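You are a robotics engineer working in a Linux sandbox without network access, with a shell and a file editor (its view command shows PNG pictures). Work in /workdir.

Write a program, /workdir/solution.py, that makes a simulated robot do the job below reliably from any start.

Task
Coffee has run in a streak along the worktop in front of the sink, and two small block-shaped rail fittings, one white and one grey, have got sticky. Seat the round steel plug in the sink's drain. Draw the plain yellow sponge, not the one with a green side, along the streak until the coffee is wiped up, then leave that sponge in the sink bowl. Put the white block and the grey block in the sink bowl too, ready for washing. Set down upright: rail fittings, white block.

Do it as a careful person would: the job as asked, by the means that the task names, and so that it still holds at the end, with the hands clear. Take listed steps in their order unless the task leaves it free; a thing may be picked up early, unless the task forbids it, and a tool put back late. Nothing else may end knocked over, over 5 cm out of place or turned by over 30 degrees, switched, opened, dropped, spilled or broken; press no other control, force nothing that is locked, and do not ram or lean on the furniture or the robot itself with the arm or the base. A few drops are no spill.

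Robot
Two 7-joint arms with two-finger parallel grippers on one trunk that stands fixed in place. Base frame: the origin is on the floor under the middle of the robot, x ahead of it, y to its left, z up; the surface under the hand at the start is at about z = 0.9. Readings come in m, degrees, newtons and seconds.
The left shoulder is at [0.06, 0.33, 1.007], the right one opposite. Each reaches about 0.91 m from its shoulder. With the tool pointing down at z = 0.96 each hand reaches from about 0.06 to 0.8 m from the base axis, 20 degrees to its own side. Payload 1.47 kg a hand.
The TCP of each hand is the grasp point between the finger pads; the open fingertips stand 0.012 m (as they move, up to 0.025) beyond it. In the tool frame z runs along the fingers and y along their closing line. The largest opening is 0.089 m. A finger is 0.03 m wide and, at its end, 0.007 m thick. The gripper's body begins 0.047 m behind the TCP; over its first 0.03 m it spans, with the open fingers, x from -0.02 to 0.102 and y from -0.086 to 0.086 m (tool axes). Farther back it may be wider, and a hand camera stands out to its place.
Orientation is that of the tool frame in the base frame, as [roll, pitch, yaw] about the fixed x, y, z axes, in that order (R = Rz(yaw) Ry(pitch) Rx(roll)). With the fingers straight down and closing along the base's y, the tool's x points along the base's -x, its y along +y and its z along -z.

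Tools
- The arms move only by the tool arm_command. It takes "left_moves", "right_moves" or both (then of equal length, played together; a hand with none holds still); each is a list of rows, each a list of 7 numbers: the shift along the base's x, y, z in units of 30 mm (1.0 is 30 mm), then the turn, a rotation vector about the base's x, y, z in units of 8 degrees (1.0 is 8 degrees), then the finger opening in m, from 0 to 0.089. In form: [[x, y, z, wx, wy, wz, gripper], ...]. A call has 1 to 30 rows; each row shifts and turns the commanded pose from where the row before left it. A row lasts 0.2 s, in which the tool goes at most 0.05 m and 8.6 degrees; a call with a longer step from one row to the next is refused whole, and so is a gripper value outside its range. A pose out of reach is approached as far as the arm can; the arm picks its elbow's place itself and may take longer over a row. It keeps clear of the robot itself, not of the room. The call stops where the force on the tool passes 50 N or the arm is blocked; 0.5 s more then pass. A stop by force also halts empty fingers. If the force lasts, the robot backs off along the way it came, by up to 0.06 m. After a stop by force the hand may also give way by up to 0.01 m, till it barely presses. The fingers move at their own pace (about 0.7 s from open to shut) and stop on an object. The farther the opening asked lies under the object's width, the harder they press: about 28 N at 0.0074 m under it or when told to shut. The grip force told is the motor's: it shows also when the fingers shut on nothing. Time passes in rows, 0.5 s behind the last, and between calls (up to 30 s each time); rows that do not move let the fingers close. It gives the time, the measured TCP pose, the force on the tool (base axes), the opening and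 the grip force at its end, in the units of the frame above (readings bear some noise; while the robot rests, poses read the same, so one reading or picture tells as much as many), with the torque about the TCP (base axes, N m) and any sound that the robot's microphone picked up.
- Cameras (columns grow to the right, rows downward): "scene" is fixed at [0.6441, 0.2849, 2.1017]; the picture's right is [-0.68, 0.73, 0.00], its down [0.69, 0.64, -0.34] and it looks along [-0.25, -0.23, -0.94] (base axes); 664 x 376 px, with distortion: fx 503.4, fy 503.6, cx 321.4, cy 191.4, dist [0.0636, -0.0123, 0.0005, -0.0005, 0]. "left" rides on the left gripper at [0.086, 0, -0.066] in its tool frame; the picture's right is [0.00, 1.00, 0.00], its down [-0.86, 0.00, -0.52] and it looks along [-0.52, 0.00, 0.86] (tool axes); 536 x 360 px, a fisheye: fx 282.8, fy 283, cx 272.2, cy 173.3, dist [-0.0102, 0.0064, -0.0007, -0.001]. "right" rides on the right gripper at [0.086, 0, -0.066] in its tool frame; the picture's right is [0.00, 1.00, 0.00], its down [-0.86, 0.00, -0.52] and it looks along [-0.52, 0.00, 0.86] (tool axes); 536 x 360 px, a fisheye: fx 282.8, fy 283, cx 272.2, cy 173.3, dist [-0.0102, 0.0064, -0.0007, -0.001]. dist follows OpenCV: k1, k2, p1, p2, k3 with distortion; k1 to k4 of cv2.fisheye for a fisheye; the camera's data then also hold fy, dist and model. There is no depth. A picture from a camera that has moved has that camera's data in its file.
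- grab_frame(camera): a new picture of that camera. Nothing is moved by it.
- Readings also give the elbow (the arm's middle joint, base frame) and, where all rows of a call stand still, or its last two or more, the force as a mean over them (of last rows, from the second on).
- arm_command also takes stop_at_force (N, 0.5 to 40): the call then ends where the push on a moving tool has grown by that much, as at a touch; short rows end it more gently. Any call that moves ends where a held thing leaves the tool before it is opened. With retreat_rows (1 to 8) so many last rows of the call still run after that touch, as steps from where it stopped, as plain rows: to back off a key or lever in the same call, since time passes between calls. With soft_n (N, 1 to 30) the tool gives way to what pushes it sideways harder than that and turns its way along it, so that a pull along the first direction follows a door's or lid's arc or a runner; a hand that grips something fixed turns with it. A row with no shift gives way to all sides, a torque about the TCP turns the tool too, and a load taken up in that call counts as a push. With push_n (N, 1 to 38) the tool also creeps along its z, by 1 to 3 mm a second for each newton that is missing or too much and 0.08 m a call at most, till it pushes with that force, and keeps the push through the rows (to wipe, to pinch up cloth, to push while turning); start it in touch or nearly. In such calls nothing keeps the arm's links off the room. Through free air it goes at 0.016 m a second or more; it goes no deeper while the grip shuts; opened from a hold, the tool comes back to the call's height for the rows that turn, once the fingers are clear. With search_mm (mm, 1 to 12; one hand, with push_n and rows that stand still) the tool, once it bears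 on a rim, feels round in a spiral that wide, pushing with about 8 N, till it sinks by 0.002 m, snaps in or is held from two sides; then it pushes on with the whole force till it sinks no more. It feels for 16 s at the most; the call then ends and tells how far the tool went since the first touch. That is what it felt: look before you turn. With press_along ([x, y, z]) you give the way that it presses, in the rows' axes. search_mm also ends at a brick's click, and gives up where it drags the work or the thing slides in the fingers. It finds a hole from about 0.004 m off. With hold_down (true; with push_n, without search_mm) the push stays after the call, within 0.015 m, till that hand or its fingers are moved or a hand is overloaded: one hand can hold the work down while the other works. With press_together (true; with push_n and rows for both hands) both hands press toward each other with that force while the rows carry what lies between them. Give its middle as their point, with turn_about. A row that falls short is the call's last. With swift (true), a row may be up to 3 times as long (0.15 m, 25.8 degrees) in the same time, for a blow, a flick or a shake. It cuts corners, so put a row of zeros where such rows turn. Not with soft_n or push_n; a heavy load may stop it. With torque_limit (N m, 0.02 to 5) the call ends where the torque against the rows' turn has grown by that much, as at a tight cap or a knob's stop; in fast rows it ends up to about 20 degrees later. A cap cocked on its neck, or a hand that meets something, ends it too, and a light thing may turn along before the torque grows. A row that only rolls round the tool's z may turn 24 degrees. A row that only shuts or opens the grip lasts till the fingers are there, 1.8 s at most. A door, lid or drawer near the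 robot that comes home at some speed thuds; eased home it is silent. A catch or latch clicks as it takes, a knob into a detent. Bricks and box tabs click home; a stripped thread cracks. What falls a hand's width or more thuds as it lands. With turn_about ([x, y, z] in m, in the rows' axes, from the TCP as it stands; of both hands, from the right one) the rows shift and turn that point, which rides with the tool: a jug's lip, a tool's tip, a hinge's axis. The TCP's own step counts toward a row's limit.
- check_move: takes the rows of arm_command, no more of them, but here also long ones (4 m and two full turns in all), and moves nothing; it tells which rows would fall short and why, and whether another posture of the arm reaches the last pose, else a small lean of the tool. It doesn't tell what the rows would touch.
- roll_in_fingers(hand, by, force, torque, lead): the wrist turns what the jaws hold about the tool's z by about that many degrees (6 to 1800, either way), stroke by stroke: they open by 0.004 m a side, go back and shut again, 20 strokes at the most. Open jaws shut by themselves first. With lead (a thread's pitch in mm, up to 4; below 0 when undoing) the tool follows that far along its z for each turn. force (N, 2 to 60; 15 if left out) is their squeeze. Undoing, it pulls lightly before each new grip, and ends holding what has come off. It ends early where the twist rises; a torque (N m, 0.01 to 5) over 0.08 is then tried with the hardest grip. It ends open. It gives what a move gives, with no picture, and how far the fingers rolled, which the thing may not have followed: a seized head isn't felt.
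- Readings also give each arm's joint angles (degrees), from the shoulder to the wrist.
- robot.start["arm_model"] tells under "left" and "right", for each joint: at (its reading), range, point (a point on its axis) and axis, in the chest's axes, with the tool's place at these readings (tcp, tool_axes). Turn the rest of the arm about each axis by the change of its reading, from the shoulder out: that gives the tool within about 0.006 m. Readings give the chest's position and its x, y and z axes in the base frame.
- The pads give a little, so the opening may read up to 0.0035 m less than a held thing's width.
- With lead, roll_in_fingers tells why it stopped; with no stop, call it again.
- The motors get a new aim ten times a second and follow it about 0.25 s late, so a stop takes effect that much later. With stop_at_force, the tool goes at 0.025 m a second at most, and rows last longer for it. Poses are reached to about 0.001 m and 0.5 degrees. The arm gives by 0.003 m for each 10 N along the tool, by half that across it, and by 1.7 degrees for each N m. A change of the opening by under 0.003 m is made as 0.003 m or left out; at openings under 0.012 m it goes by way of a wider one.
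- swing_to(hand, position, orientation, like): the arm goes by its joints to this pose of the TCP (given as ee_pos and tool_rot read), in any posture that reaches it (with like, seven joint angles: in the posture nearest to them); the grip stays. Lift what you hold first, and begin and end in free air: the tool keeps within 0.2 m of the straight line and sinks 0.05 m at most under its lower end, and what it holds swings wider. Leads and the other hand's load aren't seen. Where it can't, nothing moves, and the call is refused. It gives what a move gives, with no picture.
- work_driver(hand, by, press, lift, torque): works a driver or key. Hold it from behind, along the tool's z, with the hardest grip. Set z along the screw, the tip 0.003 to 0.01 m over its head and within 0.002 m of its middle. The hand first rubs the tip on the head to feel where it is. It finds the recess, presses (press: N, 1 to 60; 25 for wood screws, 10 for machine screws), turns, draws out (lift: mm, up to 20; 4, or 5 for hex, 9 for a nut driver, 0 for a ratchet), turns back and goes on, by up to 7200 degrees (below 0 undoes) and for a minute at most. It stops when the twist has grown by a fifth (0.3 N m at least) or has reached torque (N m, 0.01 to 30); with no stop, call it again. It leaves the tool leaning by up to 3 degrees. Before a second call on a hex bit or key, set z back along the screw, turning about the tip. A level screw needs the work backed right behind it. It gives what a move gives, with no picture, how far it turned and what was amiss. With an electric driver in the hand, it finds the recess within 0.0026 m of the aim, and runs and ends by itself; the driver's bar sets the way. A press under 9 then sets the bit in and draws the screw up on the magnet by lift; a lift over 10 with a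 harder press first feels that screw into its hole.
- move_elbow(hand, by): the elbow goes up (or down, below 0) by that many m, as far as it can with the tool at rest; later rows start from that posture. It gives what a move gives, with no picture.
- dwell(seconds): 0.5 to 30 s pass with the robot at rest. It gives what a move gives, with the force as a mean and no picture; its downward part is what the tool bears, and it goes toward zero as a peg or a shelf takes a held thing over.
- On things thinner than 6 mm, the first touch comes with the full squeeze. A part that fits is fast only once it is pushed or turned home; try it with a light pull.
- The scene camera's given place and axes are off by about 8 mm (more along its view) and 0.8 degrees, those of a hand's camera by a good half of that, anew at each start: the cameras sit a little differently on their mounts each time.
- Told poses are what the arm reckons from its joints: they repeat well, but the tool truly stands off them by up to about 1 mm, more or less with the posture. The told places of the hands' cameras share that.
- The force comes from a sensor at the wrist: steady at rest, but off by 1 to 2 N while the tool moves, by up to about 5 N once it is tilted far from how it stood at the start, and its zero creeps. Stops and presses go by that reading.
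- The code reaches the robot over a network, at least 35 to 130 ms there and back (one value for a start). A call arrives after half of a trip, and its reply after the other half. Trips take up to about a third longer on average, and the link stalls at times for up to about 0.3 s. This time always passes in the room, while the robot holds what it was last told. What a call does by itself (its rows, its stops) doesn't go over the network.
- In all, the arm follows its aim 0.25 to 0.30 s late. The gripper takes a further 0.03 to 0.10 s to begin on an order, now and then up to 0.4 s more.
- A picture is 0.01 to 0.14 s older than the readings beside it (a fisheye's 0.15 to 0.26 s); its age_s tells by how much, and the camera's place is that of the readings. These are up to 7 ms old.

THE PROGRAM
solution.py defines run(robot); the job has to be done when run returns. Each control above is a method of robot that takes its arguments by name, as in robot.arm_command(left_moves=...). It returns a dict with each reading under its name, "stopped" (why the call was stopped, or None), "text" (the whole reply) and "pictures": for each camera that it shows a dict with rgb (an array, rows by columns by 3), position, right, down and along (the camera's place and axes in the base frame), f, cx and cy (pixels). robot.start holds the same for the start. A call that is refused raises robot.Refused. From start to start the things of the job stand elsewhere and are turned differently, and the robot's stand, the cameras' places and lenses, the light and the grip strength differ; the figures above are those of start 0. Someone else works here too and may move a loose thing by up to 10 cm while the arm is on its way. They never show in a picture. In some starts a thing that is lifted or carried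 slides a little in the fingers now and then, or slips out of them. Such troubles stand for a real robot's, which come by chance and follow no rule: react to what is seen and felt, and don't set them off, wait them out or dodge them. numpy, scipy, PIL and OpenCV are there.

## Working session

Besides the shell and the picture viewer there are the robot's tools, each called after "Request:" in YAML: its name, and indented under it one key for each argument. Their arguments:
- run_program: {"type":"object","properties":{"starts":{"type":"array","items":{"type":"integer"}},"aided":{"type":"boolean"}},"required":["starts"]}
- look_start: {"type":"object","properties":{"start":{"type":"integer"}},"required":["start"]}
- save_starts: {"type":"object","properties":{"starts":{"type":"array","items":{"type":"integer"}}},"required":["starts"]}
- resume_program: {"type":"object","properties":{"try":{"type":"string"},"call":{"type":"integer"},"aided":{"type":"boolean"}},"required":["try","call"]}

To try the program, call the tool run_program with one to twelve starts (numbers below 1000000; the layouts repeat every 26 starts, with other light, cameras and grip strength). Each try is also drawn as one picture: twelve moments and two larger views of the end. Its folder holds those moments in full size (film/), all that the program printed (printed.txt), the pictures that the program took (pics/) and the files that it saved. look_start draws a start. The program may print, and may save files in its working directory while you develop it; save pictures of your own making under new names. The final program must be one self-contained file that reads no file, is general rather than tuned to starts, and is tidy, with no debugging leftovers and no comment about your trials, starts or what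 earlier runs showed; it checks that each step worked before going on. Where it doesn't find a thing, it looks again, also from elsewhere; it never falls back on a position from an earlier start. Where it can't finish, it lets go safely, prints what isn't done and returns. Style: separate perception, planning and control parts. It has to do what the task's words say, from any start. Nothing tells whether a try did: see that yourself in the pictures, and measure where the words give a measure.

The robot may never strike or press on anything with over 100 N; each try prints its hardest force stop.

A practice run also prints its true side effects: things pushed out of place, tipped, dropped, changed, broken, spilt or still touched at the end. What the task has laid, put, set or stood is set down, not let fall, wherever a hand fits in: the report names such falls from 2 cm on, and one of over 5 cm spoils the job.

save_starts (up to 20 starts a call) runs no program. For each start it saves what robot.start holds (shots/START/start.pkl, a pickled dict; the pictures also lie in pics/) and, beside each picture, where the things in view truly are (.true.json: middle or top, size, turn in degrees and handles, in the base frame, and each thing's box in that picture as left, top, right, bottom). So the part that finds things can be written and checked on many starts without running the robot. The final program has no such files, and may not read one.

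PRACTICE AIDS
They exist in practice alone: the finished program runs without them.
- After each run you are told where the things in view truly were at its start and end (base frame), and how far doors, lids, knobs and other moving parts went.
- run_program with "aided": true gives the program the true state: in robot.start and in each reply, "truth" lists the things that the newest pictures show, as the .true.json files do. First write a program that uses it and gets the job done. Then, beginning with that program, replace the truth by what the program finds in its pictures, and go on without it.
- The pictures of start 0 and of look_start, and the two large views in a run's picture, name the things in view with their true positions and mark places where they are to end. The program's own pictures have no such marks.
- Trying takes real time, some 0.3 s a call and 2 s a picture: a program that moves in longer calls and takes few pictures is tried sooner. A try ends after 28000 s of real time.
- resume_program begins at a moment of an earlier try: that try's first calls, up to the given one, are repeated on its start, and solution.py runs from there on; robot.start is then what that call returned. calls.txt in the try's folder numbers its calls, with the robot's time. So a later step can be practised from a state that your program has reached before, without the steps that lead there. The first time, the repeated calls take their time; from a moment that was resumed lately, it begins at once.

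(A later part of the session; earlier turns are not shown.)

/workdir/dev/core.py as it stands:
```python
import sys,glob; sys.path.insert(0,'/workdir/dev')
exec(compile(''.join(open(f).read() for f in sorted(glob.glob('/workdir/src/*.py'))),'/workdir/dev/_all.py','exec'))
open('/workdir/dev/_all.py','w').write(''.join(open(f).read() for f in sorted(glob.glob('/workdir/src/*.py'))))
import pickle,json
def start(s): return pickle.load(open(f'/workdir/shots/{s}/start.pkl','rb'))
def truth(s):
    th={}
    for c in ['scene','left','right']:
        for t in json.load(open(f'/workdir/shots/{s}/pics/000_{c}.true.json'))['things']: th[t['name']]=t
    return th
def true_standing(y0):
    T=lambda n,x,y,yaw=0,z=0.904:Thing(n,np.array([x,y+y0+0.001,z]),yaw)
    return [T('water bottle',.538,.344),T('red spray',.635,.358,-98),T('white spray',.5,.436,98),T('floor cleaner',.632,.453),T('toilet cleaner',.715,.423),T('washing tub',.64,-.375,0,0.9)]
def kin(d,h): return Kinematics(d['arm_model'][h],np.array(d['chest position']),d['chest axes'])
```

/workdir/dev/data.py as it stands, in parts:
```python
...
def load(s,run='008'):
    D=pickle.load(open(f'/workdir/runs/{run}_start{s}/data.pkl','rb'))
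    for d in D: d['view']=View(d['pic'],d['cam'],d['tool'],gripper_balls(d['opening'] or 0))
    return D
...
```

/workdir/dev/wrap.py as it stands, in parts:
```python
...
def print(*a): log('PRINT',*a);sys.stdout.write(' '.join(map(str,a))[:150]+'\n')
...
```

```bash
cd /workdir; cat src/d_route.py
```

```text
POSE_SCALE = np.array([1, 1, 1, 0.002, 0.003, 0.003])   # how far a turn moves the hand's parts
LEAST_CLEARANCE, ARM_MARGIN = 0.003, 0.005
GRASP_HEIGHT = 0.68                                     # as a share of a block's height
LIFT = 0.010                                            # a load is first lifted straight up by this
HOVER = 0.030                                           # from here a load is lowered by touch


def raised(pose, height):
    return pose + np.array([0, 0, height, 0, 0, 0])


def spread(corners, count):
    """Evenly spaced poses along lines of corner poses; corners is (lines, corners, 6)."""
    legs = length(np.diff(corners, axis=1) * POSE_SCALE) + 1e-9
    ends = np.cumsum(legs, 1)
    marks = ends[:, -1:] * np.linspace(0, 1, count)
    share = np.clip((marks[..., None] - (ends - legs)[:, None]) / legs[:, None], 0, 1)
    return corners[:, :1] + share @ np.diff(corners, axis=1), ends[:, -1]


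def densify(corners, step=0.004):
    corners = np.array(corners, float)[None]
    return spread(corners, int(spread(corners, 2)[1][0] / step) + 2)[0][0]


@dataclass
class Route:
    poses: np.ndarray
    clearance: np.ndarray       # of the hand, its load and the arm, at each pose
    joints: np.ndarray          # the posture at the end


@dataclass
class Grasp:
    pose: np.ndarray
    entry: np.ndarray           # the pose from which the hand slides on in a straight line
    opening: float
    width: float
    cost: float = 0.0
    way_out: tuple = ()         # the poses through which the load is taken off


class Hold:
    """A thing in the fingers, which square it up with themselves as they close."""

    def __init__(self, thing, grasp):
        self.grasp = grasp
        self.thing = replace(thing, yaw=thing.yaw + wrap(grasp.pose[3] - thing.yaw, 90))
        self.level = grasp.pose * [1, 1, 1, 1, 1, 0]    # the pose at which it stands upright
        pivot = thing.foot + [0, 0, GRASP_HEIGHT * thing.size[2]]
        self.level[:3] = pivot + tool_axes(self.level) @ ((grasp.pose[:3] - pivot) @ tool_axes(grasp.pose))
        self.balls = np.vstack([gripper_balls(grasp.width), load_balls(self.thing, self.level)])

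    def poses(self, feet, turns):
        """The tool poses that put the thing on these feet, turned by these angles."""
        arm = self.level[:3] - self.thing.foot
        poses = np.tile(self.level, (len(feet), 1))
        poses[:, :3] = feet + Rotation.from_euler("z", turns, degrees=True).apply(arm)
        poses[:, 3] += turns
        return poses

    def thing_at(self, pose):
        """Where the thing stands once it is let go at this pose."""
        turn = pose[3] - self.level[3]
        foot = pose[:3] + turn_z(turn) @ (self.thing.foot - self.level[:3])
        return replace(self.thing, foot=foot, yaw=self.thing.yaw + turn)


@dataclass
class Planner:
    """Finds ways for one arm through one workspace."""
    arm: Kinematics
    space: Workspace

    def sweep(self, joints, paths, balls):
        """Along each path: the gap of every ball, how far it is out of reach, and the postures."""
        postures, misses = self.arm.follow(joints, paths)
        links, radii = self.arm.balls(postures)
        tool = balls[:, :3] @ np.swapaxes(tool_axes(paths), -1, -2) + paths[..., None, :3]
        gaps = np.concatenate([self.space.distance(tool) - balls[:, 3],
                               self.space.distance(links) - radii - ARM_MARGIN], -1)
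        strain = np.maximum(4 - self.arm.room_in_joints(postures), 0) / 10
        strain += np.maximum(misses - 0.008, 0) * 50
        return gaps, strain, postures

    def check(self, joints, corners, balls, least=LEAST_CLEARANCE):
        """The route through these corners, or None if it is out of reach or too tight."""
        poses = densify(corners)
        gaps, strain, postures = (a[0] for a in self.sweep(joints, poses[None], balls))
        clearance = gaps.min(-1)
        if (strain > strain[0] + 0.1).any() or strain[-1] > 0:
            return None
        if clearance.min() < min(least, clearance[0] - 0.001):
            return None
        return Route(poses, clearance, postures[-1])

    def route(self, joints, start, goal, balls):
        """A roomy route from start to goal, straight if possible, or None."""
        straight = self.check(joints, [start, goal], balls)
        if straight and straight.clearance.min() >= min(0.025, *straight.clearance[[0, -1]]) - 0.001:
            return straight
        random = np.random.default_rng(0)
        open_air = self.space.drain + [-0.09, 0.06, 0.33]
        between = start + (goal - start) * np.array([0.15, 0.5, 0.85])[:, None]
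        seeds = [between.copy() for _ in range(5)]
        seeds[1][:, 2] += 0.08
        seeds[2][1, :3] = open_air
        for seed, rise in ((seeds[3], 0.07), (seeds[4], 0.15)):
            seed[0], seed[2] = start, goal
            seed[[0, 2], :3] -= tool_axes(seed[[0, 2]])[..., 2] * rise
            seed[1, :3] = (open_air + seed[[0, 2], :3].mean(0)) / 2
        best = np.array(seeds)
        for scatter in np.geomspace(0.05, 0.006, 12):
            parents = best[random.integers(len(best), size=56)]
            moved = random.random((56, 3, 1)) < 0.6
            vias = np.concatenate([best, parents + moved * random.normal(0, scatter, parents.shape)
                                   * [1, 1, 1, 500, 250, 120]])
            ends = [np.broadcast_to(end, (len(vias), 1, 6)) for end in (start, goal)]
            paths, travel = spread(np.concatenate([ends[0], vias, ends[1]], 1), 48)
            gaps, strain, _ = self.sweep(joints, paths, balls)
            nearness = (np.exp(-np.maximum(gaps, 0) / 0.006) - np.minimum(gaps, 0) / 0.001).sum(-1)
            cost = travel * (1 + 15 * nearness.mean(-1) + 300 * strain.mean(-1))
            best = vias[np.argsort(cost)[:6]]
        for vias in best:
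            found = self.check(joints, [start, *vias, goal], balls)
            if found:
                return found
        return straight

    def ranked(self, joints, start, grasps, count=1500):
        """The unlike grasps that the arm reaches, cheapest first, with the wrist's winding filled in."""
        tries = []
        for grasp in sorted(grasps, key=lambda g: g.cost)[:count]:
            turn = wrap(grasp.pose[3] - start[3])
            for winding in (turn, turn - 360 * np.sign(turn)):
                shift = np.array([0, 0, 0, start[3] + winding - grasp.pose[3], 0, 0])
                tries.append(replace(grasp, pose=grasp.pose + shift, entry=grasp.entry + shift))
        if not tries:
            return []
        there = spread(np.array([[start, g.entry] for g in tries]), 32)[0]
        onto = spread(np.array([[g.entry, g.pose] for g in tries]), 4)[0]
        postures, misses = (a[:, -4:] for a in self.arm.follow(joints, np.concatenate([there, onto], 1)))
        links, radii = self.arm.balls(postures)
        gaps = (self.space.distance(links) - radii - ARM_MARGIN).min((1, 2))
        fine = (self.arm.room_in_joints(postures).min(1) > 6) & (misses[:, 0] < 0.004)
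        reached = [replace(g, cost=g.cost + tightness(gap) + abs(g.pose[3] - start[3]) / 500)
                   for g, gap, ok in zip(tries, gaps, fine) if ok and gap > LEAST_CLEARANCE]
        unlike = {}
        for grasp in sorted(reached, key=lambda g: g.cost):
            unlike.setdefault(tuple(np.round(grasp.pose / [0.04, 0.04, 1, 8, 12, 8])), grasp)
        return list(unlike.values())


def tightness(clearance):
    return 12 * np.exp(-np.maximum(clearance, -0.02) / 0.005)


def with_entries(space, poses, costs, opening, width, keep, spare=0.0):
    """The best of these poses as grasps, each with the roomiest way to slide on and off.

    They are rated higher up by the spare height, so that what lies just under them does not count."""
    balls, poses = gripper_balls(opening), raised(poses, spare)
    clearance = space.tool_clearance(poses, balls)
    order = np.argsort(costs + tightness(clearance))[:keep]
    order = order[clearance[order] > LEAST_CLEARANCE]
    if not len(order):
        return []
    poses, costs = poses[order], costs[order]
    leans = np.array([0, -20, 20, -40, 40])
    ways = np.repeat(poses[:, None], len(leans), 1)
    ways[..., 4] = np.clip(ways[..., 4] + leans, -65, 65)
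    shifts = np.concatenate([-0.065 * tool_axes(ways)[..., 2], np.zeros_like(ways[..., 3:])], -1)
    along = poses[:, None, None] + shifts[:, :, None] * np.linspace(0, 1, 8)[:, None]
    total = tightness(space.tool_clearance(along, balls).min(-1)) + np.abs(leans) / 150
    return [Grasp(raised(pose, -spare), pose + shift[way], opening, width, cost + totals[way])
            for pose, shift, cost, totals, way in zip(poses, shifts, costs, total, total.argmin(1))]


def block_grasps(space, block, freedom):
    """Grasps on two opposite sides of a block; the more freedom, the more they may be askew."""
    steps = np.arange(-4 * freedom, 4 * freedom + 1)
    tilt, offset, depth = lattice(np.arange(-50, 51, 5), [-0.010, -0.005, 0, 0.005, 0.010],
                                  [0.008, 0.014, 0.020]).T
    grasps = []
    for quarter, skew, side, gap in lattice(range(4), 3.5 * steps, 2.0 * steps, [0.005, 0.011]):
        breadth, width = block.size[:2] if quarter % 2 == 0 else block.size[1::-1]
        span = width * np.cos(np.radians(skew)) + breadth * abs(np.sin(np.radians(skew)))
        opening = span + 0.025 * abs(np.sin(np.radians(side))) + 2 * gap
        if opening > OPEN:
            continue
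        poses = np.zeros((len(tilt), 6))
        poses[:, 3], poses[:, 4], poses[:, 5] = block.yaw + 90 * quarter + skew, tilt, side
        axes = tool_axes(poses)
        poses[:, :3] = (block.foot + [0, 0, GRASP_HEIGHT * block.size[2]] + axes[..., 0] * offset[:, None]
                        - axes[..., 2] * (fingertip_reach(width) - depth)[:, None])
        costs = ((tilt / 45) ** 2 + np.abs(offset) * 40 + (0.020 - depth) * 40
                 + (skew / 14) ** 2 + (side / 8) ** 2 + (0.011 - gap) * 90)
        grasps += with_entries(space, poses, costs, opening, width, 20)
    return grasps


def knob_grasps(space, plug):
    """Grasps on the plug's knob, with the lowest corner of the fingertips just over the disc."""
    width = 2 * KNOB_RADIUS
    poses = lattice([0], [0], [0], np.arange(0, 360, 15), np.arange(-20, 21, 5), [0])
    axes, slope = tool_axes(poses), np.sin(np.radians(poses[:, 4]))
    offset = 0.018 * np.abs(slope) * np.sign(axes[:, 2, 0])
    poses[:, :3] = plug.foot + axes[..., 0] * offset[:, None] - axes[..., 2] * fingertip_reach(width)
    poses[:, 2] += PLUG_THICKNESS + 0.001 + (FINGER_HALF_WIDTH - np.abs(offset)) * np.abs(slope)
    costs = 20 * slope ** 2
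    return [grasp for opening, cost in ((0.044, 0.0), (0.030, 0.5))
            for grasp in with_entries(space, poses, cost + costs, opening, width, len(poses), LIFT)]


def sponge_grasps(space, sponge):
    """Grasps across the sponge that leave its lower part free to wipe with."""
    shifts, yaws, tilts = lattice(np.arange(-2, 3) * 0.012, [0, 180], np.arange(-30, 31, 10)).T
    poses = np.zeros((len(shifts), 6))
    poses[:, 3], poses[:, 4] = sponge.yaw + yaws, tilts
    poses[:, :3] = (sponge.points(lattice(shifts, [0], [0.010]))
                    - tool_axes(poses)[..., 2] * fingertip_reach(SQUASHED_SPONGE))
    poses[:, 2] += FINGER_HALF_WIDTH * np.abs(np.sin(np.radians(tilts)))
    costs = np.abs(shifts) * 80 + np.abs(tilts) / 10
    return [grasp for opening, cost in ((0.080, 0.0), (0.066, 1.0))
            for grasp in with_entries(space, poses, cost + costs, opening, SQUASHED_SPONGE, len(poses))]


def drain_places(space, hold):
    """Ways to lay the held plug on the drain."""
    turns = np.arange(-180.0, 180, 15)
    poses = hold.poses(np.tile(space.drain, (len(turns), 1)), turns)
    return with_entries(space, poses, 0 * turns, hold.grasp.opening, hold.grasp.width, len(turns), LIFT)


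def bowl_places(space, hold, others):
    """Ways to stand a held thing on the bowl's floor, clear of the wall and of what is there."""
    thing, grasp = hold.thing, hold.grasp
    spots = lattice(np.arange(-0.12, 0.121, 0.02), np.arange(-0.10, 0.101, 0.02), [0],
                    np.arange(-180, 180, 15))
    feet, turns = space.drain + spots[:, :3], spots[:, 3]
    outline = lattice([-0.5, 0, 0.5], [-0.5, 0, 0.5], [0]) * thing.size
    turned = Rotation.from_euler("z", thing.yaw + turns, degrees=True).as_matrix()
    outlines = outline @ np.swapaxes(turned, 1, 2) + feet[:, None]
    room = inside_bowl(outlines - space.drain).min(1) - 0.008
    for other in others:
        if inside_bowl(other.foot - space.drain) > 0:
            beyond = np.abs(other.local(outlines)[..., :2]) - np.array(other.size[:2]) / 2
            room = np.minimum(room, length(np.maximum(beyond, 0)).min(1))
    costs = tightness(room * 0.6) + length(spots[:, :2]) * 4
    if thing.name == SPONGE:            # it goes to its own side, which leaves room for the blocks
        costs += 20 * spots[:, 1]
    fits = room > 0.010
    if not fits.any():
        return []
    return with_entries(space, hold.poses(feet[fits], turns[fits]), costs[fits], grasp.opening,
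                        grasp.width, 200)


def plan_way_out(planner, joints, hold):
    """A route that lifts the load a little and then draws it off the roomiest way, or None."""
    lifted = raised(hold.grasp.pose, LIFT)
    rises = np.radians([5, 25, 45, 65])
    ways = np.vstack([[0, 0, 1]] + [circle(16) * np.cos(rise) + [0, 0, np.sin(rise)] for rise in rises])
    ends = lifted + 0.065 * np.pad(ways, ((0, 0), (0, 3)))
    paths = spread(np.array([[lifted, end] for end in ends]), 12)[0]
    gaps, strain, _ = planner.sweep(joints, paths, hold.balls)
    costs = tightness(gaps).sum((1, 2)) + 100 * strain.sum(1) - 0.1 * ways[:, 2]
    for end in ends[np.argsort(costs)[:3]]:
        route = planner.check(joints, [lifted, end], hold.balls)
        if route and route.clearance.min() > 0:
            return route
    return None


def plan_put(planner, joints, start, hold, others):
    """A place in the bowl for what is held and the route to just over it, or None."""
    if hold.thing.name == PLUG:
        places = drain_places(planner.space, hold)
    else:
        places = bowl_places(planner.space, hold, others)
    for place in planner.ranked(joints, start, places)[:4]:
        route = planner.route(joints, start, raised(place.pose, HOVER), hold.balls)
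        if route:
            return place, route
    return None


def plan_pick(planner, joints, start, thing, others, failed):
    """A grasp from which the thing gets into the bowl, and the route to its entry, or None.

    Grasps that are much like one of the failed poses come last."""
    def ranked(grasps):
        for grasp in grasps:
            grasp.cost += 10 * sum(pose_distance(grasp.pose, pose) < 0.035 for pose in failed)
        return planner.ranked(joints, start, grasps)

    space = planner.space
    if thing.name in BLOCKS:
        for freedom, good_enough in enumerate((2, 5, np.inf)):
            grasps = ranked(block_grasps(space, thing, freedom))
            if grasps and grasps[0].cost < good_enough:
                break
    else:
        grasps = ranked((knob_grasps if thing.name == PLUG else sponge_grasps)(space, thing))
    around = Planner(planner.arm, space.with_things([thing]))
    for grasp in grasps[:12]:
        hold, balls = Hold(thing, grasp), gripper_balls(grasp.opening)
        there = around.route(joints, start, grasp.entry, balls)
        onto = there and planner.check(there.joints, [grasp.entry, grasp.pose], balls)
        away = onto and plan_way_out(planner, onto.joints, hold)
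        if away and plan_put(planner, away.joints, away.poses[-1], hold, others):
            return replace(grasp, way_out=away.poses[[0, -1]]), there
    return None


def pose_distance(first, second):
    change = first - second
    return length(np.concatenate([change[:3], wrap(change[3:])]) * POSE_SCALE)


def wiping_stroke(hold, drain, stain, inward):
    """The first and last pose of a stroke along the stain, with the sponge lengthwise."""
    lane = drain[0] + (WORKTOP_FRONT + SINK_LOW[0]) / 2 + inward
    ends = stain[:, 1].min() + 0.022, stain[:, 1].max() - 0.005
    turn = -90 - hold.level[3]
    return hold.poses(lattice([lane], ends, [WORKTOP_Z]), np.full(2, turn))
```

```bash
cd /workdir; cp solution.py dev/final_v2.py; cat > solution.py <<'EOF'
from PIL import Image
def run(robot):
    print(robot.start["text"])
    for cam in ("left","scene"):
        r = robot.grab_frame(camera=cam)
        Image.fromarray(r["pictures"][cam]["rgb"]).save(f"probe_{cam}.png")
        for t in r.get("truth", []) or []:
            if "rail" in str(t): print(cam, t)
EOF
```

```text
(no output)
```

Request:
resume_program:
  try: "024_start277"
  call: 192
  aided: true

```text
start 277: the program ran to its end; ended at 315 s after 2 calls; force stops 1, the hardest at 50 N; side effects: end block is still touched; picture: runs/025_start277/film.png
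truly, at the start (base frame, m): sink plug middle [0.315, 0.158, 0.912], turned 13.0 degrees; sink drain top [0.485, -0.051, 0.754], turned -90.0 degrees; yellow sponge middle [0.44, -0.34, 0.916]; sink bowl top [0.485, -0.051, 0.754], turned -90.0 degrees; rail bracket middle [0.468, 0.186, 0.926], turned -58.0 degrees; rail end block middle [0.589, 0.212, 0.927], turned 13.0 degrees; lid middle [0.538, 0.294, 1.153], turned -76.0 degrees; nail brush middle [0.26, -0.34, 0.917], turned -75.0 degrees; ironing water bottle middle [0.538, 0.294, 1.031], turned -76.0 degrees; degreaser spray trigger middle [0.631, 0.277, 1.099], turned to -0.0 degrees (shut 0.0, open 24.0); limescale spray trigger middle [0.495, 0.422, 1.129], turned to -0.0 degrees (shut 0.0, open 24.0); white edging strip middle [0.288, 0.267, 0.906], turned -75.0 degrees; limescale spray middle [0.5, 0.386, 1.036], turned -82.0 degrees; white edging strip middle [0.335, 0.308, 0.906], turned -66.0 degrees; sink tap lever middle [0.668, 0.101, 0.992], turned to -0.0 degrees (shut 0.0, open 60.0); degreaser spray middle [0.635, 0.308, 1.018], turned 82.0 degrees
truly, at the end (base frame, m): sink plug middle [0.486, -0.05, 0.762], turned 13.0 degrees; sink drain top [0.485, -0.051, 0.754], turned -90.0 degrees; yellow sponge middle [0.406, -0.112, 0.77]; sink bowl top [0.485, -0.051, 0.754], turned -90.0 degrees; rail bracket middle [0.405, 0.01, 0.776], turned 47.0 degrees; rail end block middle [0.58, -0.048, 0.783], turned -87.0 degrees; sink tap lever middle [0.668, 0.101, 0.992], turned to -0.0 degrees (shut 0.0, open 60.0); sponge middle [0.3, -0.55, 0.916]; nail brush middle [0.26, -0.34, 0.917], turned -75.0 degrees; white sink drawer middle [0.348, 0.008, 0.614], slid to 0.0 (shut 0.0, open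 0.33); crank washer crank middle [0.64, -0.451, 1.057], turned to 0.0 degrees (shut 0.0, open 360.0); tap aerator middle [0.31, -0.7, 0.908], turned -90.0 degrees; ironing water bottle middle [0.538, 0.294, 1.031], turned -76.0 degrees; ultrasonic bath time button middle [0.402, -0.75, 0.946], slid to -0.0 (shut 0.0, open 0.003); crank washer middle [0.64, -0.437, 1.007], turned -90.0 degrees; degreaser spray middle [0.635, 0.308, 1.018], turned 82.0 degrees
truly, parts that move: degreaser spray trigger turns from 0 (shut) to 24 (open) degrees: -0 at the start, -0 to -0 on the way, -0 at the end; limescale spray trigger turns from 0 (shut) to 24 (open) degrees: -0 at the start, -0 to -0 on the way, -0 at the end; sink tap lever turns from 0 (shut) to 60 (open) degrees: -0 at the start, -0 to -0 on the way, -0 at the end; crank washer crank turns from 0 (shut) to 360 (open) degrees: 0 at the start, 0 to 0 on the way, 0 at the end; ultrasonic bath time button slides from 0 (shut) to 3 (open) mm: -0 at the start, -0 to -0 on the way, -0 at the end; white sink drawer slides from 0 (shut) to 330 (open) mm: 0 at the start, 0 to 0 on the way, 0 at the end
time: 314.3
left_ee_pos: [0.5683, -0.0483, 0.831]
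left_tool_rot: [179.8, 15.0, -176.3]
left_force: [0.0, -0.2, -0.5]
left_torque: [0.02, 0.0, -0.01]
left_opening: 0.048
left_finger_force: 25.4
left_joint angles: [43.2, 33.1, -4.7, 98.0, -12.5, 38.8, -127.8]
left_elbow: [0.212, 0.194, 1.224]
right_ee_pos: [0.3006, -0.4488, 1.1709]
right_tool_rot: [179.8, -0.1, 154.8]
right_force: [0.4, -0.1, 0.2]
right_torque: [0.02, 0.05, 0.0]
right_opening: 0.0888
right_finger_force: 0.1
right_joint angles: [58.0, -58.7, -33.8, 110.9, -32.6, 118.5, -133.0]
right_elbow: [-0.036, -0.538, 1.197]
left joints allow a turn about the tool's z of: [60.0, -340.0]
chest position: [0.0001, -0.0, 1.007]
chest axes: [[1.0, 0.0, -0.0001], [0.0, 1.0, 0.0], [0.0001, 0.0, 1.0]]
stops so far: 1, the hardest at 50 N
stopped in row 18 (left hand): the force on the tool passed its limit at 50 N (the readings are from after the stop); the commanded pose is now the measured one
left {'name': 'rail bracket', 'centre': [0.405, 0.01, 0.776], 'size': [0.056, 0.04, 0.044], 'yaw': 47.0, 'tilt': 0, 'foot_top_z': [0.754, 0.798]}
left {'name': 'rail end block', 'centre': [0.58, -0.048, 0.783], 'size': [0.048, 0.04, 0.046], 'yaw': -87.0, 'tilt': 17, 'foot_top_z': [0.754, 0.811]}
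scene {'name': 'rail bracket', 'centre': [0.405, 0.01, 0.776], 'size': [0.056, 0.04, 0.044], 'yaw': 47.0, 'tilt': 0, 'foot_top_z': [0.754, 0.798]}
scene {'name': 'rail end block', 'centre': [0.58, -0.048, 0.783], 'size': [0.048, 0.04, 0.046], 'yaw': -87.0, 'tilt': 17, 'foot_top_z': [0.755, 0.811]}
```

```bash
cd /workdir; cp dev/final_v2.py solution.py; ls runs/025_start277 runs/025_start277/pics; python3 -c "
import cv2,numpy as np,glob
a=cv2.imread('runs/024_start277/pics/221_left.png');b=cv2.imread(glob.glob('runs/025_start277/**/probe_left.png',recursive=True)[0]);c=cv2.imread('runs/024_start277/pics/233_left.png');d=cv2.imread('runs/024_start277/pics/237_left.png')
cv2.imwrite('dev/m.png',np.vstack([np.hstack([a,b]),np.hstack([c,d])]))"
```

```text
runs/025_start277:
calls.txt
film
film.png
pics
printed.txt
probe_left.png
probe_scene.png
solution.py

runs/025_start277/pics:
228_left.json
228_left.png
229_scene.json
229_scene.png
```

View /workdir/dev/m.png

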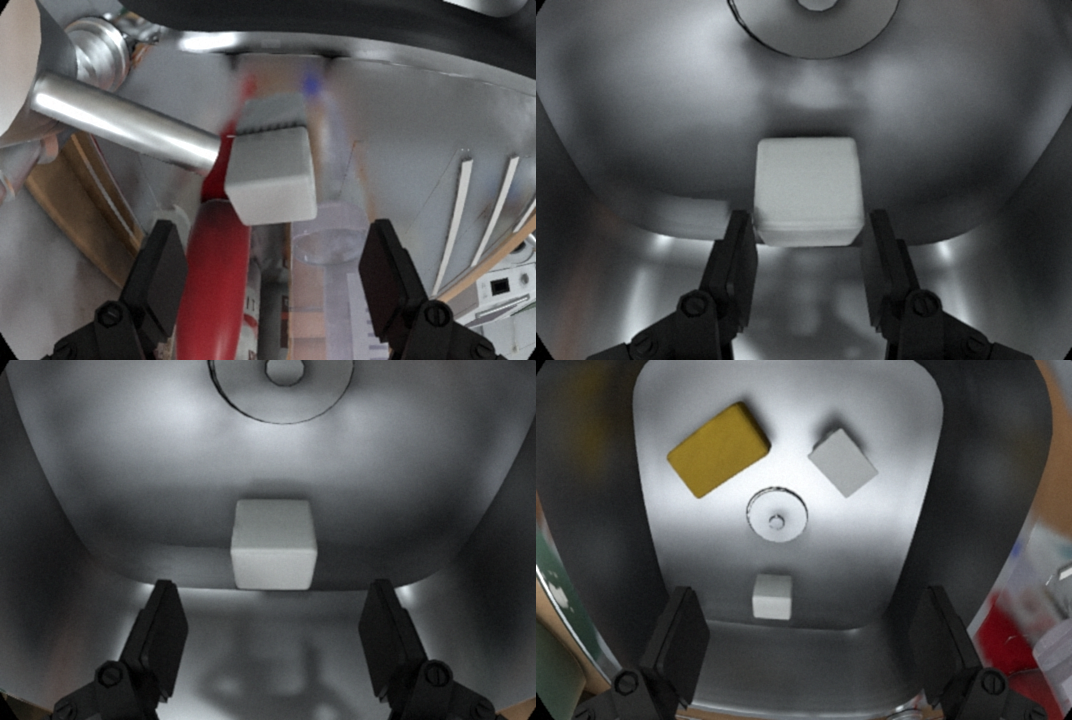

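```bash
cd /workdir; ls runs | tr '\n' ' '; echo; grep -H . runs/*/printed.txt | grep -i -E "setback|stopped:|not done|slip" | cut -c1-220 | tail -40; cat > solution.py <<'EOF'
def run(robot):
    print(robot.start["text"].split("right_ee_pos")[0])
    for cam in ("left",):
        r = robot.grab_frame(camera=cam)
        for t in r.get("truth", []) or []:
            if "rail" in str(t): print(cam, t)
EOF
```

```text
003_start25 004_start25 005_start25 006_start0 007_start0 008_start28 008_start29 008_start31 008_start32 008_start33 008_start37 008_start38 008_start41 008_start43 008_start46 008_start47 008_start51 009_start69 009_start73 009_start77 010_start52 010_start99 011_start106 011_start107 011_start109 011_start110 011_start111 011_start115 011_start116 011_start119 011_start124 011_start126 011_start127 011_start129 012_start130 012_start131 012_start133 012_start134 012_start135 012_start138 012_start139 012_start140 012_start143 012_start144 012_start151 012_start155 013_start143 014_start133 014_start134 015_start130 015_start143 015_start151 016_start151 016_start155 017_start181 017_start207 018_start233 019_start260 019_start261 020_start262 020_start263 020_start264 020_start265 020_start266 020_start267 020_start268 020_start269 020_start270 020_start271 020_start272 020_start273 021_start265 022_start265 023_start263 023_start265 024_start274 024_start275 024_start276 024_start277 024_start278 024_start279 024_start280 024_start281 024_start282 024_start283 024_start284 024_start285 025_start277 
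runs/012_start155/printed.txt:Setback in seating the plug in the drain: the left arm fell short of its goal
runs/012_start155/printed.txt:Setback in seating the plug in the drain: the left arm fell short of its goal
runs/012_start155/printed.txt:Setback in seating the plug in the drain: the left arm fell short of its goal
runs/012_start155/printed.txt:Setback in seating the plug in the drain: the left arm fell short of its goal
runs/012_start155/printed.txt:Setback in seating the plug in the drain: the left arm fell short of its goal
runs/012_start155/printed.txt:Setback in seating the plug in the drain: the left arm fell short of its goal
runs/012_start155/printed.txt:Stopped: the left arm fell short of its goal
runs/012_start155/printed.txt:Not done: seating the plug in the drain
runs/012_start155/printed.txt:Not done: wiping up the coffee
runs/012_start155/printed.txt:Not done: leaving the sponge in the bowl
runs/012_start155/printed.txt:Not done: standing the white block in the bowl
runs/012_start155/printed.txt:Not done: standing the grey block in the bowl
runs/014_start133/printed.txt:Setback in seating the plug in the drain: the plug slipped out of the fingers
runs/014_start133/printed.txt:Setback in wiping up the coffee: the yellow sponge slipped out of the fingers
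runs/014_start133/printed.txt:Setback in standing the white block in the bowl: the white block slipped out of the fingers
runs/014_start133/printed.txt:Setback in standing the white block in the bowl: there is no room for the hand round the white block
runs/014_start133/printed.txt:Setback in standing the grey block in the bowl: the grey block slipped out of the fingers
runs/014_start134/printed.txt:Setback in seating the plug in the drain: the plug slipped out of the fingers
runs/014_start134/printed.txt:Setback in wiping up the coffee: the yellow sponge slipped out of the fingers
runs/014_start134/printed.txt:Setback in standing the white block in the bowl: the white block slipped out of the fingers
runs/014_start134/printed.txt:Setback in standing the grey block in the bowl: the grey block slipped out of the fingers
runs/016_start155/printed.txt:Setback in standing the grey block in the bowl: there is no room for the hand round the grey block
runs/016_start155/printed.txt:Setback in standing the grey block in the bowl: there is no room for the hand round the grey block
runs/016_start155/printed.txt:Setback in standing the grey block in the bowl: there is no room for the hand round the grey block
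runs/016_start155/printed.txt:Setback in standing the grey block in the bowl: there is no room for the hand round the grey block
runs/020_start265/printed.txt:Setback in standing the white block in the bowl: not in its place in the bowl: yellow sponge
runs/020_start265/printed.txt:Setback in leaving the sponge in the bowl: the left arm has no free way
runs/020_start265/printed.txt:Setback in leaving the sponge in the bowl: the left arm has no free way
runs/020_start265/printed.txt:Setback in leaving the sponge in the bowl: the left arm has no free way
runs/020_start265/printed.txt:Setback in leaving the sponge in the bowl: the left arm has no free way
runs/020_start265/printed.txt:Setback in leaving the sponge in the bowl: the left arm has no free way
runs/020_start265/printed.txt:Setback in leaving the sponge in the bowl: the left arm has no free way
runs/020_start265/printed.txt:Setback in leaving the sponge in the bowl: the left arm has no free way
runs/020_start265/printed.txt:Setback in leaving the sponge in the bowl: the left arm has no free way
runs/020_start265/printed.txt:Setback in leaving the sponge in the bowl: the left arm has no free way
runs/020_start265/printed.txt:Stopped: the left arm has no free way
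runs/020_start265/printed.txt:Not done: leaving the sponge in the bowl
runs/020_start265/printed.txt:Not done: standing the grey block in the bowl
runs/020_start270/printed.txt:Setback in standing the grey block in the bowl: the fingers got no proper hold of the grey block
runs/024_start277/printed.txt:Setback in standing the grey block in the bowl: the left arm was stopped on its way: stopped in row 18 (left hand): the force on the tool passed its limit at 50 N (the readings are from afte
```

Request:
resume_program:
  try: "024_start277"
  call: 191
  aided: true

```text
start 277: the program ran to its end; ended at 309 s after 1 calls; force stops 0; side effects: end block is still touched; picture: runs/026_start277/film.png
truly, at the start (base frame, m): sink plug middle [0.315, 0.158, 0.912], turned 13.0 degrees; sink drain top [0.485, -0.051, 0.754], turned -90.0 degrees; yellow sponge middle [0.44, -0.34, 0.916]; sink bowl top [0.485, -0.051, 0.754], turned -90.0 degrees; rail bracket middle [0.468, 0.186, 0.926], turned -58.0 degrees; rail end block middle [0.589, 0.212, 0.927], turned 13.0 degrees; lid middle [0.538, 0.294, 1.153], turned -76.0 degrees; nail brush middle [0.26, -0.34, 0.917], turned -75.0 degrees; ironing water bottle middle [0.538, 0.294, 1.031], turned -76.0 degrees; degreaser spray trigger middle [0.631, 0.277, 1.099], turned to -0.0 degrees (shut 0.0, open 24.0); limescale spray trigger middle [0.495, 0.422, 1.129], turned to -0.0 degrees (shut 0.0, open 24.0); white edging strip middle [0.288, 0.267, 0.906], turned -75.0 degrees; limescale spray middle [0.5, 0.386, 1.036], turned -82.0 degrees; white edging strip middle [0.335, 0.308, 0.906], turned -66.0 degrees; sink tap lever middle [0.668, 0.101, 0.992], turned to -0.0 degrees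 (shut 0.0, open 60.0); degreaser spray middle [0.635, 0.308, 1.018], turned 82.0 degrees
truly, at the end (base frame, m): sink plug middle [0.486, -0.05, 0.762], turned 13.0 degrees; sink drain top [0.485, -0.051, 0.754], turned -90.0 degrees; yellow sponge middle [0.406, -0.112, 0.77]; sink bowl top [0.485, -0.051, 0.754], turned -90.0 degrees; rail bracket middle [0.405, 0.01, 0.776], turned 47.0 degrees; rail end block middle [0.591, 0.21, 0.967], turned 1.0 degrees; ironing water bottle middle [0.538, 0.294, 1.031], turned -76.0 degrees; degreaser spray trigger middle [0.631, 0.277, 1.099], turned to -0.0 degrees (shut 0.0, open 24.0); degreaser spray middle [0.635, 0.308, 1.018], turned 82.0 degrees; sink tap lever middle [0.668, 0.101, 0.992], turned to -0.0 degrees (shut 0.0, open 60.0); limescale spray middle [0.5, 0.386, 1.036], turned -82.0 degrees; floor cleaner bottle middle [0.632, 0.403, 1.037], turned -85.0 degrees; toilet gel bottle middle [0.715, 0.373, 1.05], turned -90.0 degrees; scouring cream bottle middle [0.585, 0.467, 0.981], turned -90.0 degrees; sponge middle [0.3, -0.55, 0.916]; nail brush middle [0.26, -0.34, 0.917], turned -75.0 degrees
truly, parts that move: degreaser spray trigger turns from 0 (shut) to 24 (open) degrees: -0 at the start, -0 to -0 on the way, -0 at the end; limescale spray trigger turns from 0 (shut) to 24 (open) degrees: -0 at the start, -0 to -0 on the way, -0 at the end; sink tap lever turns from 0 (shut) to 60 (open) degrees: -0 at the start, -0 to -0 on the way, -0 at the end; crank washer crank turns from 0 (shut) to 360 (open) degrees: 0 at the start, 0 to 0 on the way, 0 at the end; ultrasonic bath time button slides from 0 (shut) to 3 (open) mm: -0 at the start, -0 to -0 on the way, -0 at the end
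time: 308.5
left_ee_pos: [0.5886, 0.1996, 1.0165]
left_tool_rot: [-178.1, 15.3, -88.1]
left_force: [0.2, -0.3, -0.1]
left_torque: [0.04, 0.04, 0.0]
left_opening: 0.048
left_finger_force: 25.4
left_joint angles: [34.5, 16.7, -17.1, 89.0, -10.4, 78.6, -68.0]
left_elbow: [0.178, 0.268, 1.273]

left {'name': 'rail bracket', 'centre': [0.405, 0.01, 0.776], 'size': [0.056, 0.04, 0.044], 'yaw': 47.0, 'tilt': 0, 'foot_top_z': [0.754, 0.798]}
left {'name': 'rail end block', 'centre': [0.591, 0.21, 0.967], 'size': [0.048, 0.04, 0.046], 'yaw': 1.0, 'tilt': 21, 'foot_top_z': [0.937, 0.997]}
```

Request:
resume_program:
  try: "024_start277"
  call: 190
  aided: true

```text
start 277: the program ran to its end; ended at 307 s after 1 calls; force stops 0; side effects: end block is still touched; picture: runs/027_start277/film.png
truly, at the start (base frame, m): sink plug middle [0.315, 0.158, 0.912], turned 13.0 degrees; sink drain top [0.485, -0.051, 0.754], turned -90.0 degrees; yellow sponge middle [0.44, -0.34, 0.916]; sink bowl top [0.485, -0.051, 0.754], turned -90.0 degrees; rail bracket middle [0.468, 0.186, 0.926], turned -58.0 degrees; rail end block middle [0.589, 0.212, 0.927], turned 13.0 degrees; lid middle [0.538, 0.294, 1.153], turned -76.0 degrees; nail brush middle [0.26, -0.34, 0.917], turned -75.0 degrees; ironing water bottle middle [0.538, 0.294, 1.031], turned -76.0 degrees; degreaser spray trigger middle [0.631, 0.277, 1.099], turned to -0.0 degrees (shut 0.0, open 24.0); limescale spray trigger middle [0.495, 0.422, 1.129], turned to -0.0 degrees (shut 0.0, open 24.0); white edging strip middle [0.288, 0.267, 0.906], turned -75.0 degrees; limescale spray middle [0.5, 0.386, 1.036], turned -82.0 degrees; white edging strip middle [0.335, 0.308, 0.906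], turned -66.0 degrees; sink tap lever middle [0.668, 0.101, 0.992], turned to -0.0 degrees (shut 0.0, open 60.0); degreaser spray middle [0.635, 0.308, 1.018], turned 82.0 degrees
truly, at the end (base frame, m): sink plug middle [0.486, -0.05, 0.762], turned 13.0 degrees; sink drain top [0.485, -0.051, 0.754], turned -90.0 degrees; yellow sponge middle [0.406, -0.112, 0.77]; sink bowl top [0.485, -0.051, 0.754], turned -90.0 degrees; rail bracket middle [0.405, 0.01, 0.776], turned 47.0 degrees; rail end block middle [0.589, 0.213, 0.937], turned 3.0 degrees; ironing water bottle middle [0.538, 0.294, 1.031], turned -76.0 degrees; degreaser spray middle [0.635, 0.308, 1.018], turned 82.0 degrees; sink tap lever middle [0.668, 0.101, 0.992], turned to -0.0 degrees (shut 0.0, open 60.0); degreaser spray trigger middle [0.631, 0.277, 1.099], turned to -0.0 degrees (shut 0.0, open 24.0); limescale spray middle [0.5, 0.386, 1.036], turned -82.0 degrees; floor cleaner bottle middle [0.632, 0.403, 1.037], turned -85.0 degrees; toilet gel bottle middle [0.715, 0.373, 1.05], turned -90.0 degrees; lid middle [0.538, 0.294, 1.153], turned -76.0 degrees; scouring cream bottle middle [0.585, 0.467, 0.981], turned -90.0 degrees; sponge middle [0.3, -0.55, 0.916]
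truly, parts that move: degreaser spray trigger turns from 0 (shut) to 24 (open) degrees: -0 at the start, -0 to -0 on the way, -0 at the end; limescale spray trigger turns from 0 (shut) to 24 (open) degrees: -0 at the start, -0 to -0 on the way, -0 at the end; sink tap lever turns from 0 (shut) to 60 (open) degrees: -0 at the start, -0 to -0 on the way, -0 at the end; crank washer crank turns from 0 (shut) to 360 (open) degrees: 0 at the start, 0 to 0 on the way, 0 at the end; ultrasonic bath time button slides from 0 (shut) to 3 (open) mm: -0 at the start, -0 to -0 on the way, -0 at the end
time: 306.5
left_ee_pos: [0.5887, 0.1991, 0.9514]
left_tool_rot: [-177.9, 15.0, -88.0]
left_force: [0.4, 0.0, -0.1]
left_torque: [-0.01, 0.06, 0.01]
left_opening: 0.0485
left_finger_force: 25.4
left_joint angles: [34.9, 18.2, -17.6, 97.6, -10.1, 68.4, -66.2]
left_elbow: [0.183, 0.263, 1.27]

left {'name': 'rail bracket', 'centre': [0.405, 0.01, 0.776], 'size': [0.056, 0.04, 0.044], 'yaw': 47.0, 'tilt': 0, 'foot_top_z': [0.754, 0.798]}
left {'name': 'rail end block', 'centre': [0.589, 0.213, 0.937], 'size': [0.048, 0.04, 0.046], 'yaw': 3.0, 'tilt': 2, 'foot_top_z': [0.914, 0.961]}
```

Request:
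resume_program:
  try: "024_start277"
  call: 189
  aided: true

```text
start 277: the program ran to its end; ended at 306 s after 1 calls; force stops 0; side effects: end block is still touched; picture: runs/028_start277/film.png
truly, at the start (base frame, m): sink plug middle [0.315, 0.158, 0.912], turned 13.0 degrees; sink drain top [0.485, -0.051, 0.754], turned -90.0 degrees; yellow sponge middle [0.44, -0.34, 0.916]; sink bowl top [0.485, -0.051, 0.754], turned -90.0 degrees; rail bracket middle [0.468, 0.186, 0.926], turned -58.0 degrees; rail end block middle [0.589, 0.212, 0.927], turned 13.0 degrees; lid middle [0.538, 0.294, 1.153], turned -76.0 degrees; nail brush middle [0.26, -0.34, 0.917], turned -75.0 degrees; ironing water bottle middle [0.538, 0.294, 1.031], turned -76.0 degrees; degreaser spray trigger middle [0.631, 0.277, 1.099], turned to -0.0 degrees (shut 0.0, open 24.0); limescale spray trigger middle [0.495, 0.422, 1.129], turned to -0.0 degrees (shut 0.0, open 24.0); white edging strip middle [0.288, 0.267, 0.906], turned -75.0 degrees; limescale spray middle [0.5, 0.386, 1.036], turned -82.0 degrees; white edging strip middle [0.335, 0.308, 0.906], turned -66.0 degrees; sink tap lever middle [0.668, 0.101, 0.992], turned to -0.0 degrees (shut 0.0, open 60.0); degreaser spray middle [0.635, 0.308, 1.018], turned 82.0 degrees
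truly, at the end (base frame, m): sink plug middle [0.486, -0.05, 0.762], turned 13.0 degrees; sink drain top [0.485, -0.051, 0.754], turned -90.0 degrees; yellow sponge middle [0.406, -0.112, 0.77]; sink bowl top [0.485, -0.051, 0.754], turned -90.0 degrees; rail bracket middle [0.405, 0.01, 0.776], turned 47.0 degrees; rail end block middle [0.59, 0.213, 0.927], turned 3.0 degrees; degreaser spray middle [0.635, 0.308, 1.018], turned 82.0 degrees; ironing water bottle middle [0.538, 0.294, 1.031], turned -76.0 degrees; sink tap lever middle [0.668, 0.101, 0.992], turned to -0.0 degrees (shut 0.0, open 60.0); degreaser spray trigger middle [0.631, 0.277, 1.099], turned to -0.0 degrees (shut 0.0, open 24.0); limescale spray middle [0.5, 0.386, 1.036], turned -82.0 degrees; floor cleaner bottle middle [0.632, 0.403, 1.037], turned -85.0 degrees; toilet gel bottle middle [0.715, 0.373, 1.05], turned -90.0 degrees; lid middle [0.538, 0.294, 1.153], turned -76.0 degrees; scouring cream bottle middle [0.585, 0.467, 0.981], turned -90.0 degrees; sponge middle [0.3, -0.55, 0.916]
truly, parts that move: degreaser spray trigger turns from 0 (shut) to 24 (open) degrees: -0 at the start, -0 to -0 on the way, -0 at the end; limescale spray trigger turns from 0 (shut) to 24 (open) degrees: -0 at the start, -0 to -0 on the way, -0 at the end; sink tap lever turns from 0 (shut) to 60 (open) degrees: -0 at the start, -0 to -0 on the way, -0 at the end; crank washer crank turns from 0 (shut) to 360 (open) degrees: 0 at the start, 0 to 0 on the way, 0 at the end; ultrasonic bath time button slides from 0 (shut) to 3 (open) mm: -0 at the start, -0 to -0 on the way, -0 at the end
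time: 305.3
left_ee_pos: [0.5897, 0.1997, 0.9414]
left_tool_rot: [-177.9, 15.0, -88.0]
left_force: [0.0, -0.3, 1.3]
left_mean force: [0.04, -0.16, 0.83]
left_torque: [0.06, -0.01, -0.01]
left_opening: 0.0485
left_finger_force: 26.0
left_joint angles: [34.9, 18.9, -17.6, 98.4, -10.0, 67.1, -66.1]
left_elbow: [0.1858, 0.2619, 1.268]

left {'name': 'rail bracket', 'centre': [0.405, 0.01, 0.776], 'size': [0.056, 0.04, 0.044], 'yaw': 47.0, 'tilt': 0, 'foot_top_z': [0.754, 0.798]}
left {'name': 'rail end block', 'centre': [0.59, 0.213, 0.927], 'size': [0.048, 0.04, 0.046], 'yaw': 3.0, 'tilt': 2, 'foot_top_z': [0.904, 0.951]}
```

```bash
cd /workdir; cp dev/final_v2.py solution.py; cat > dev/stainmont.py <<'EOF'
import sys,glob,json,cv2,numpy as np,os
def stain_views(run):
    out=[]
    for f in sorted(glob.glob(f'/workdir/runs/{run}/pics/*_right.png')):
        p=json.load(open(f[:-3]+'json'))
        out.append((f,np.array(p['position']),np.array(p['along'])))
    # the stain viewpoint: tilt -15 -> looks back most
    k=[o for o in out if o[2][0]>0.2 or True]
    ref=min(out,key=lambda o:o[2][2] if False else abs(np.degrees(np.arccos(-o[2][2]))-46.3))
    same=[o[0] for o in out if np.linalg.norm(o[1]-ref[1])<0.004 and np.linalg.norm(o[2]-ref[2])<0.02]
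    return same
tiles=[]
for run in sys.argv[1:]:
    s=stain_views(run)
    a,b=cv2.imread(s[0]),cv2.imread(s[-1])
    t=np.vstack([a[40:200],b[40:200]])
    cv2.putText(t,f'{run} n={len(s)}',(5,18),0,0.6,(255,255,255),2)
    tiles.append(t)
while len(tiles)%3: tiles.append(np.zeros_like(tiles[0]))
cv2.imwrite('/workdir/dev/m.png',np.vstack([np.hstack(tiles[i:i+3]) for i in range(0,len(tiles),3)]))
EOF
python3 dev/stainmont.py $(cd runs; ls -d 024_*); cat dev/t.py | head -80
```

```text
from core import *
import time
def true_standing(y0):
    T=lambda n,x,y,yaw=0,z=0.904:Thing(n,np.array([x,y+y0+0.001,z]),yaw)
    return [T('water bottle',.538,.344),T('red spray',.635,.358,-98),T('white spray',.5,.431,88),T('floor cleaner',.621,.453),T('toilet cleaner',.715,.423),T('washing tub',.64,-.379,0,0.9)]
def setup(s):
    th=truth(s);d=start(s);dr=np.array(th['sink drain']['top']);W=Workspace(dr,true_standing(dr[1]));K=kin(d,'left')
    mk=lambda n,m:Thing(m,np.array(th[n]['centre'][:2]+[.904]),th[n]['yaw'],SIZES[m])
    T={PLUG:mk('sink plug',PLUG),WHITE:mk('rail bracket',WHITE),GREY:mk('rail end block',GREY)}
    home=np.r_[dr,0,0,0]+DRAINBOARD.viewpoints[-1];q=Planner(K,W).route(K.rest,np.r_[K.tcp,0,0,0],home,gripper_balls(.089)).joints
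    return dr,W,K,T,home,q
def one(dr,W,K,T,home,q,n):
    t0=time.time();others=[t for k,t in T.items() if k!=n];P=Planner(K,W.with_things(others))
    plan=plan_pick(P,q,home,T[n],others,[])
    if not plan: return None,'%s FAIL %.0fs'%(n[:3],time.time()-t0)
    g,r=plan;h=Hold(T[n],g);on=P.check(r.joints,[g.entry,g.pose],gripper_balls(g.opening));aw=P.check(on.joints,g.way_out,h.balls);pl,r2=plan_put(P,aw.joints,g.way_out[-1],h,others)
    return h.thing_at(pl.pose),'%s c%.1f %s sk%.0f clr%s %.0fs'%(n[:3],g.cost,np.round(g.pose[3:]).astype(int),wrap(g.pose[3]-T[n].yaw,90) if n!=PLUG else 0,[int(x.clearance.min()*1000) for x in(r,on,aw,r2)],time.time()-t0)
if __name__=='__main__':
  for s in map(int,sys.argv[1:]):
    dr,W,K,T,home,q=setup(s);o=[]
    for n in (PLUG,WHITE,GREY):
        t,m=one(dr,W,K,T,home,q,n);o.append(m)
        if t: T[n]=t
        if n==PLUG: T[SPONGE]=Thing(SPONGE,dr+[-.08,-.06,0],0,SIZES[SPONGE])
    print(s,' | '.join(o),flush=True)
```

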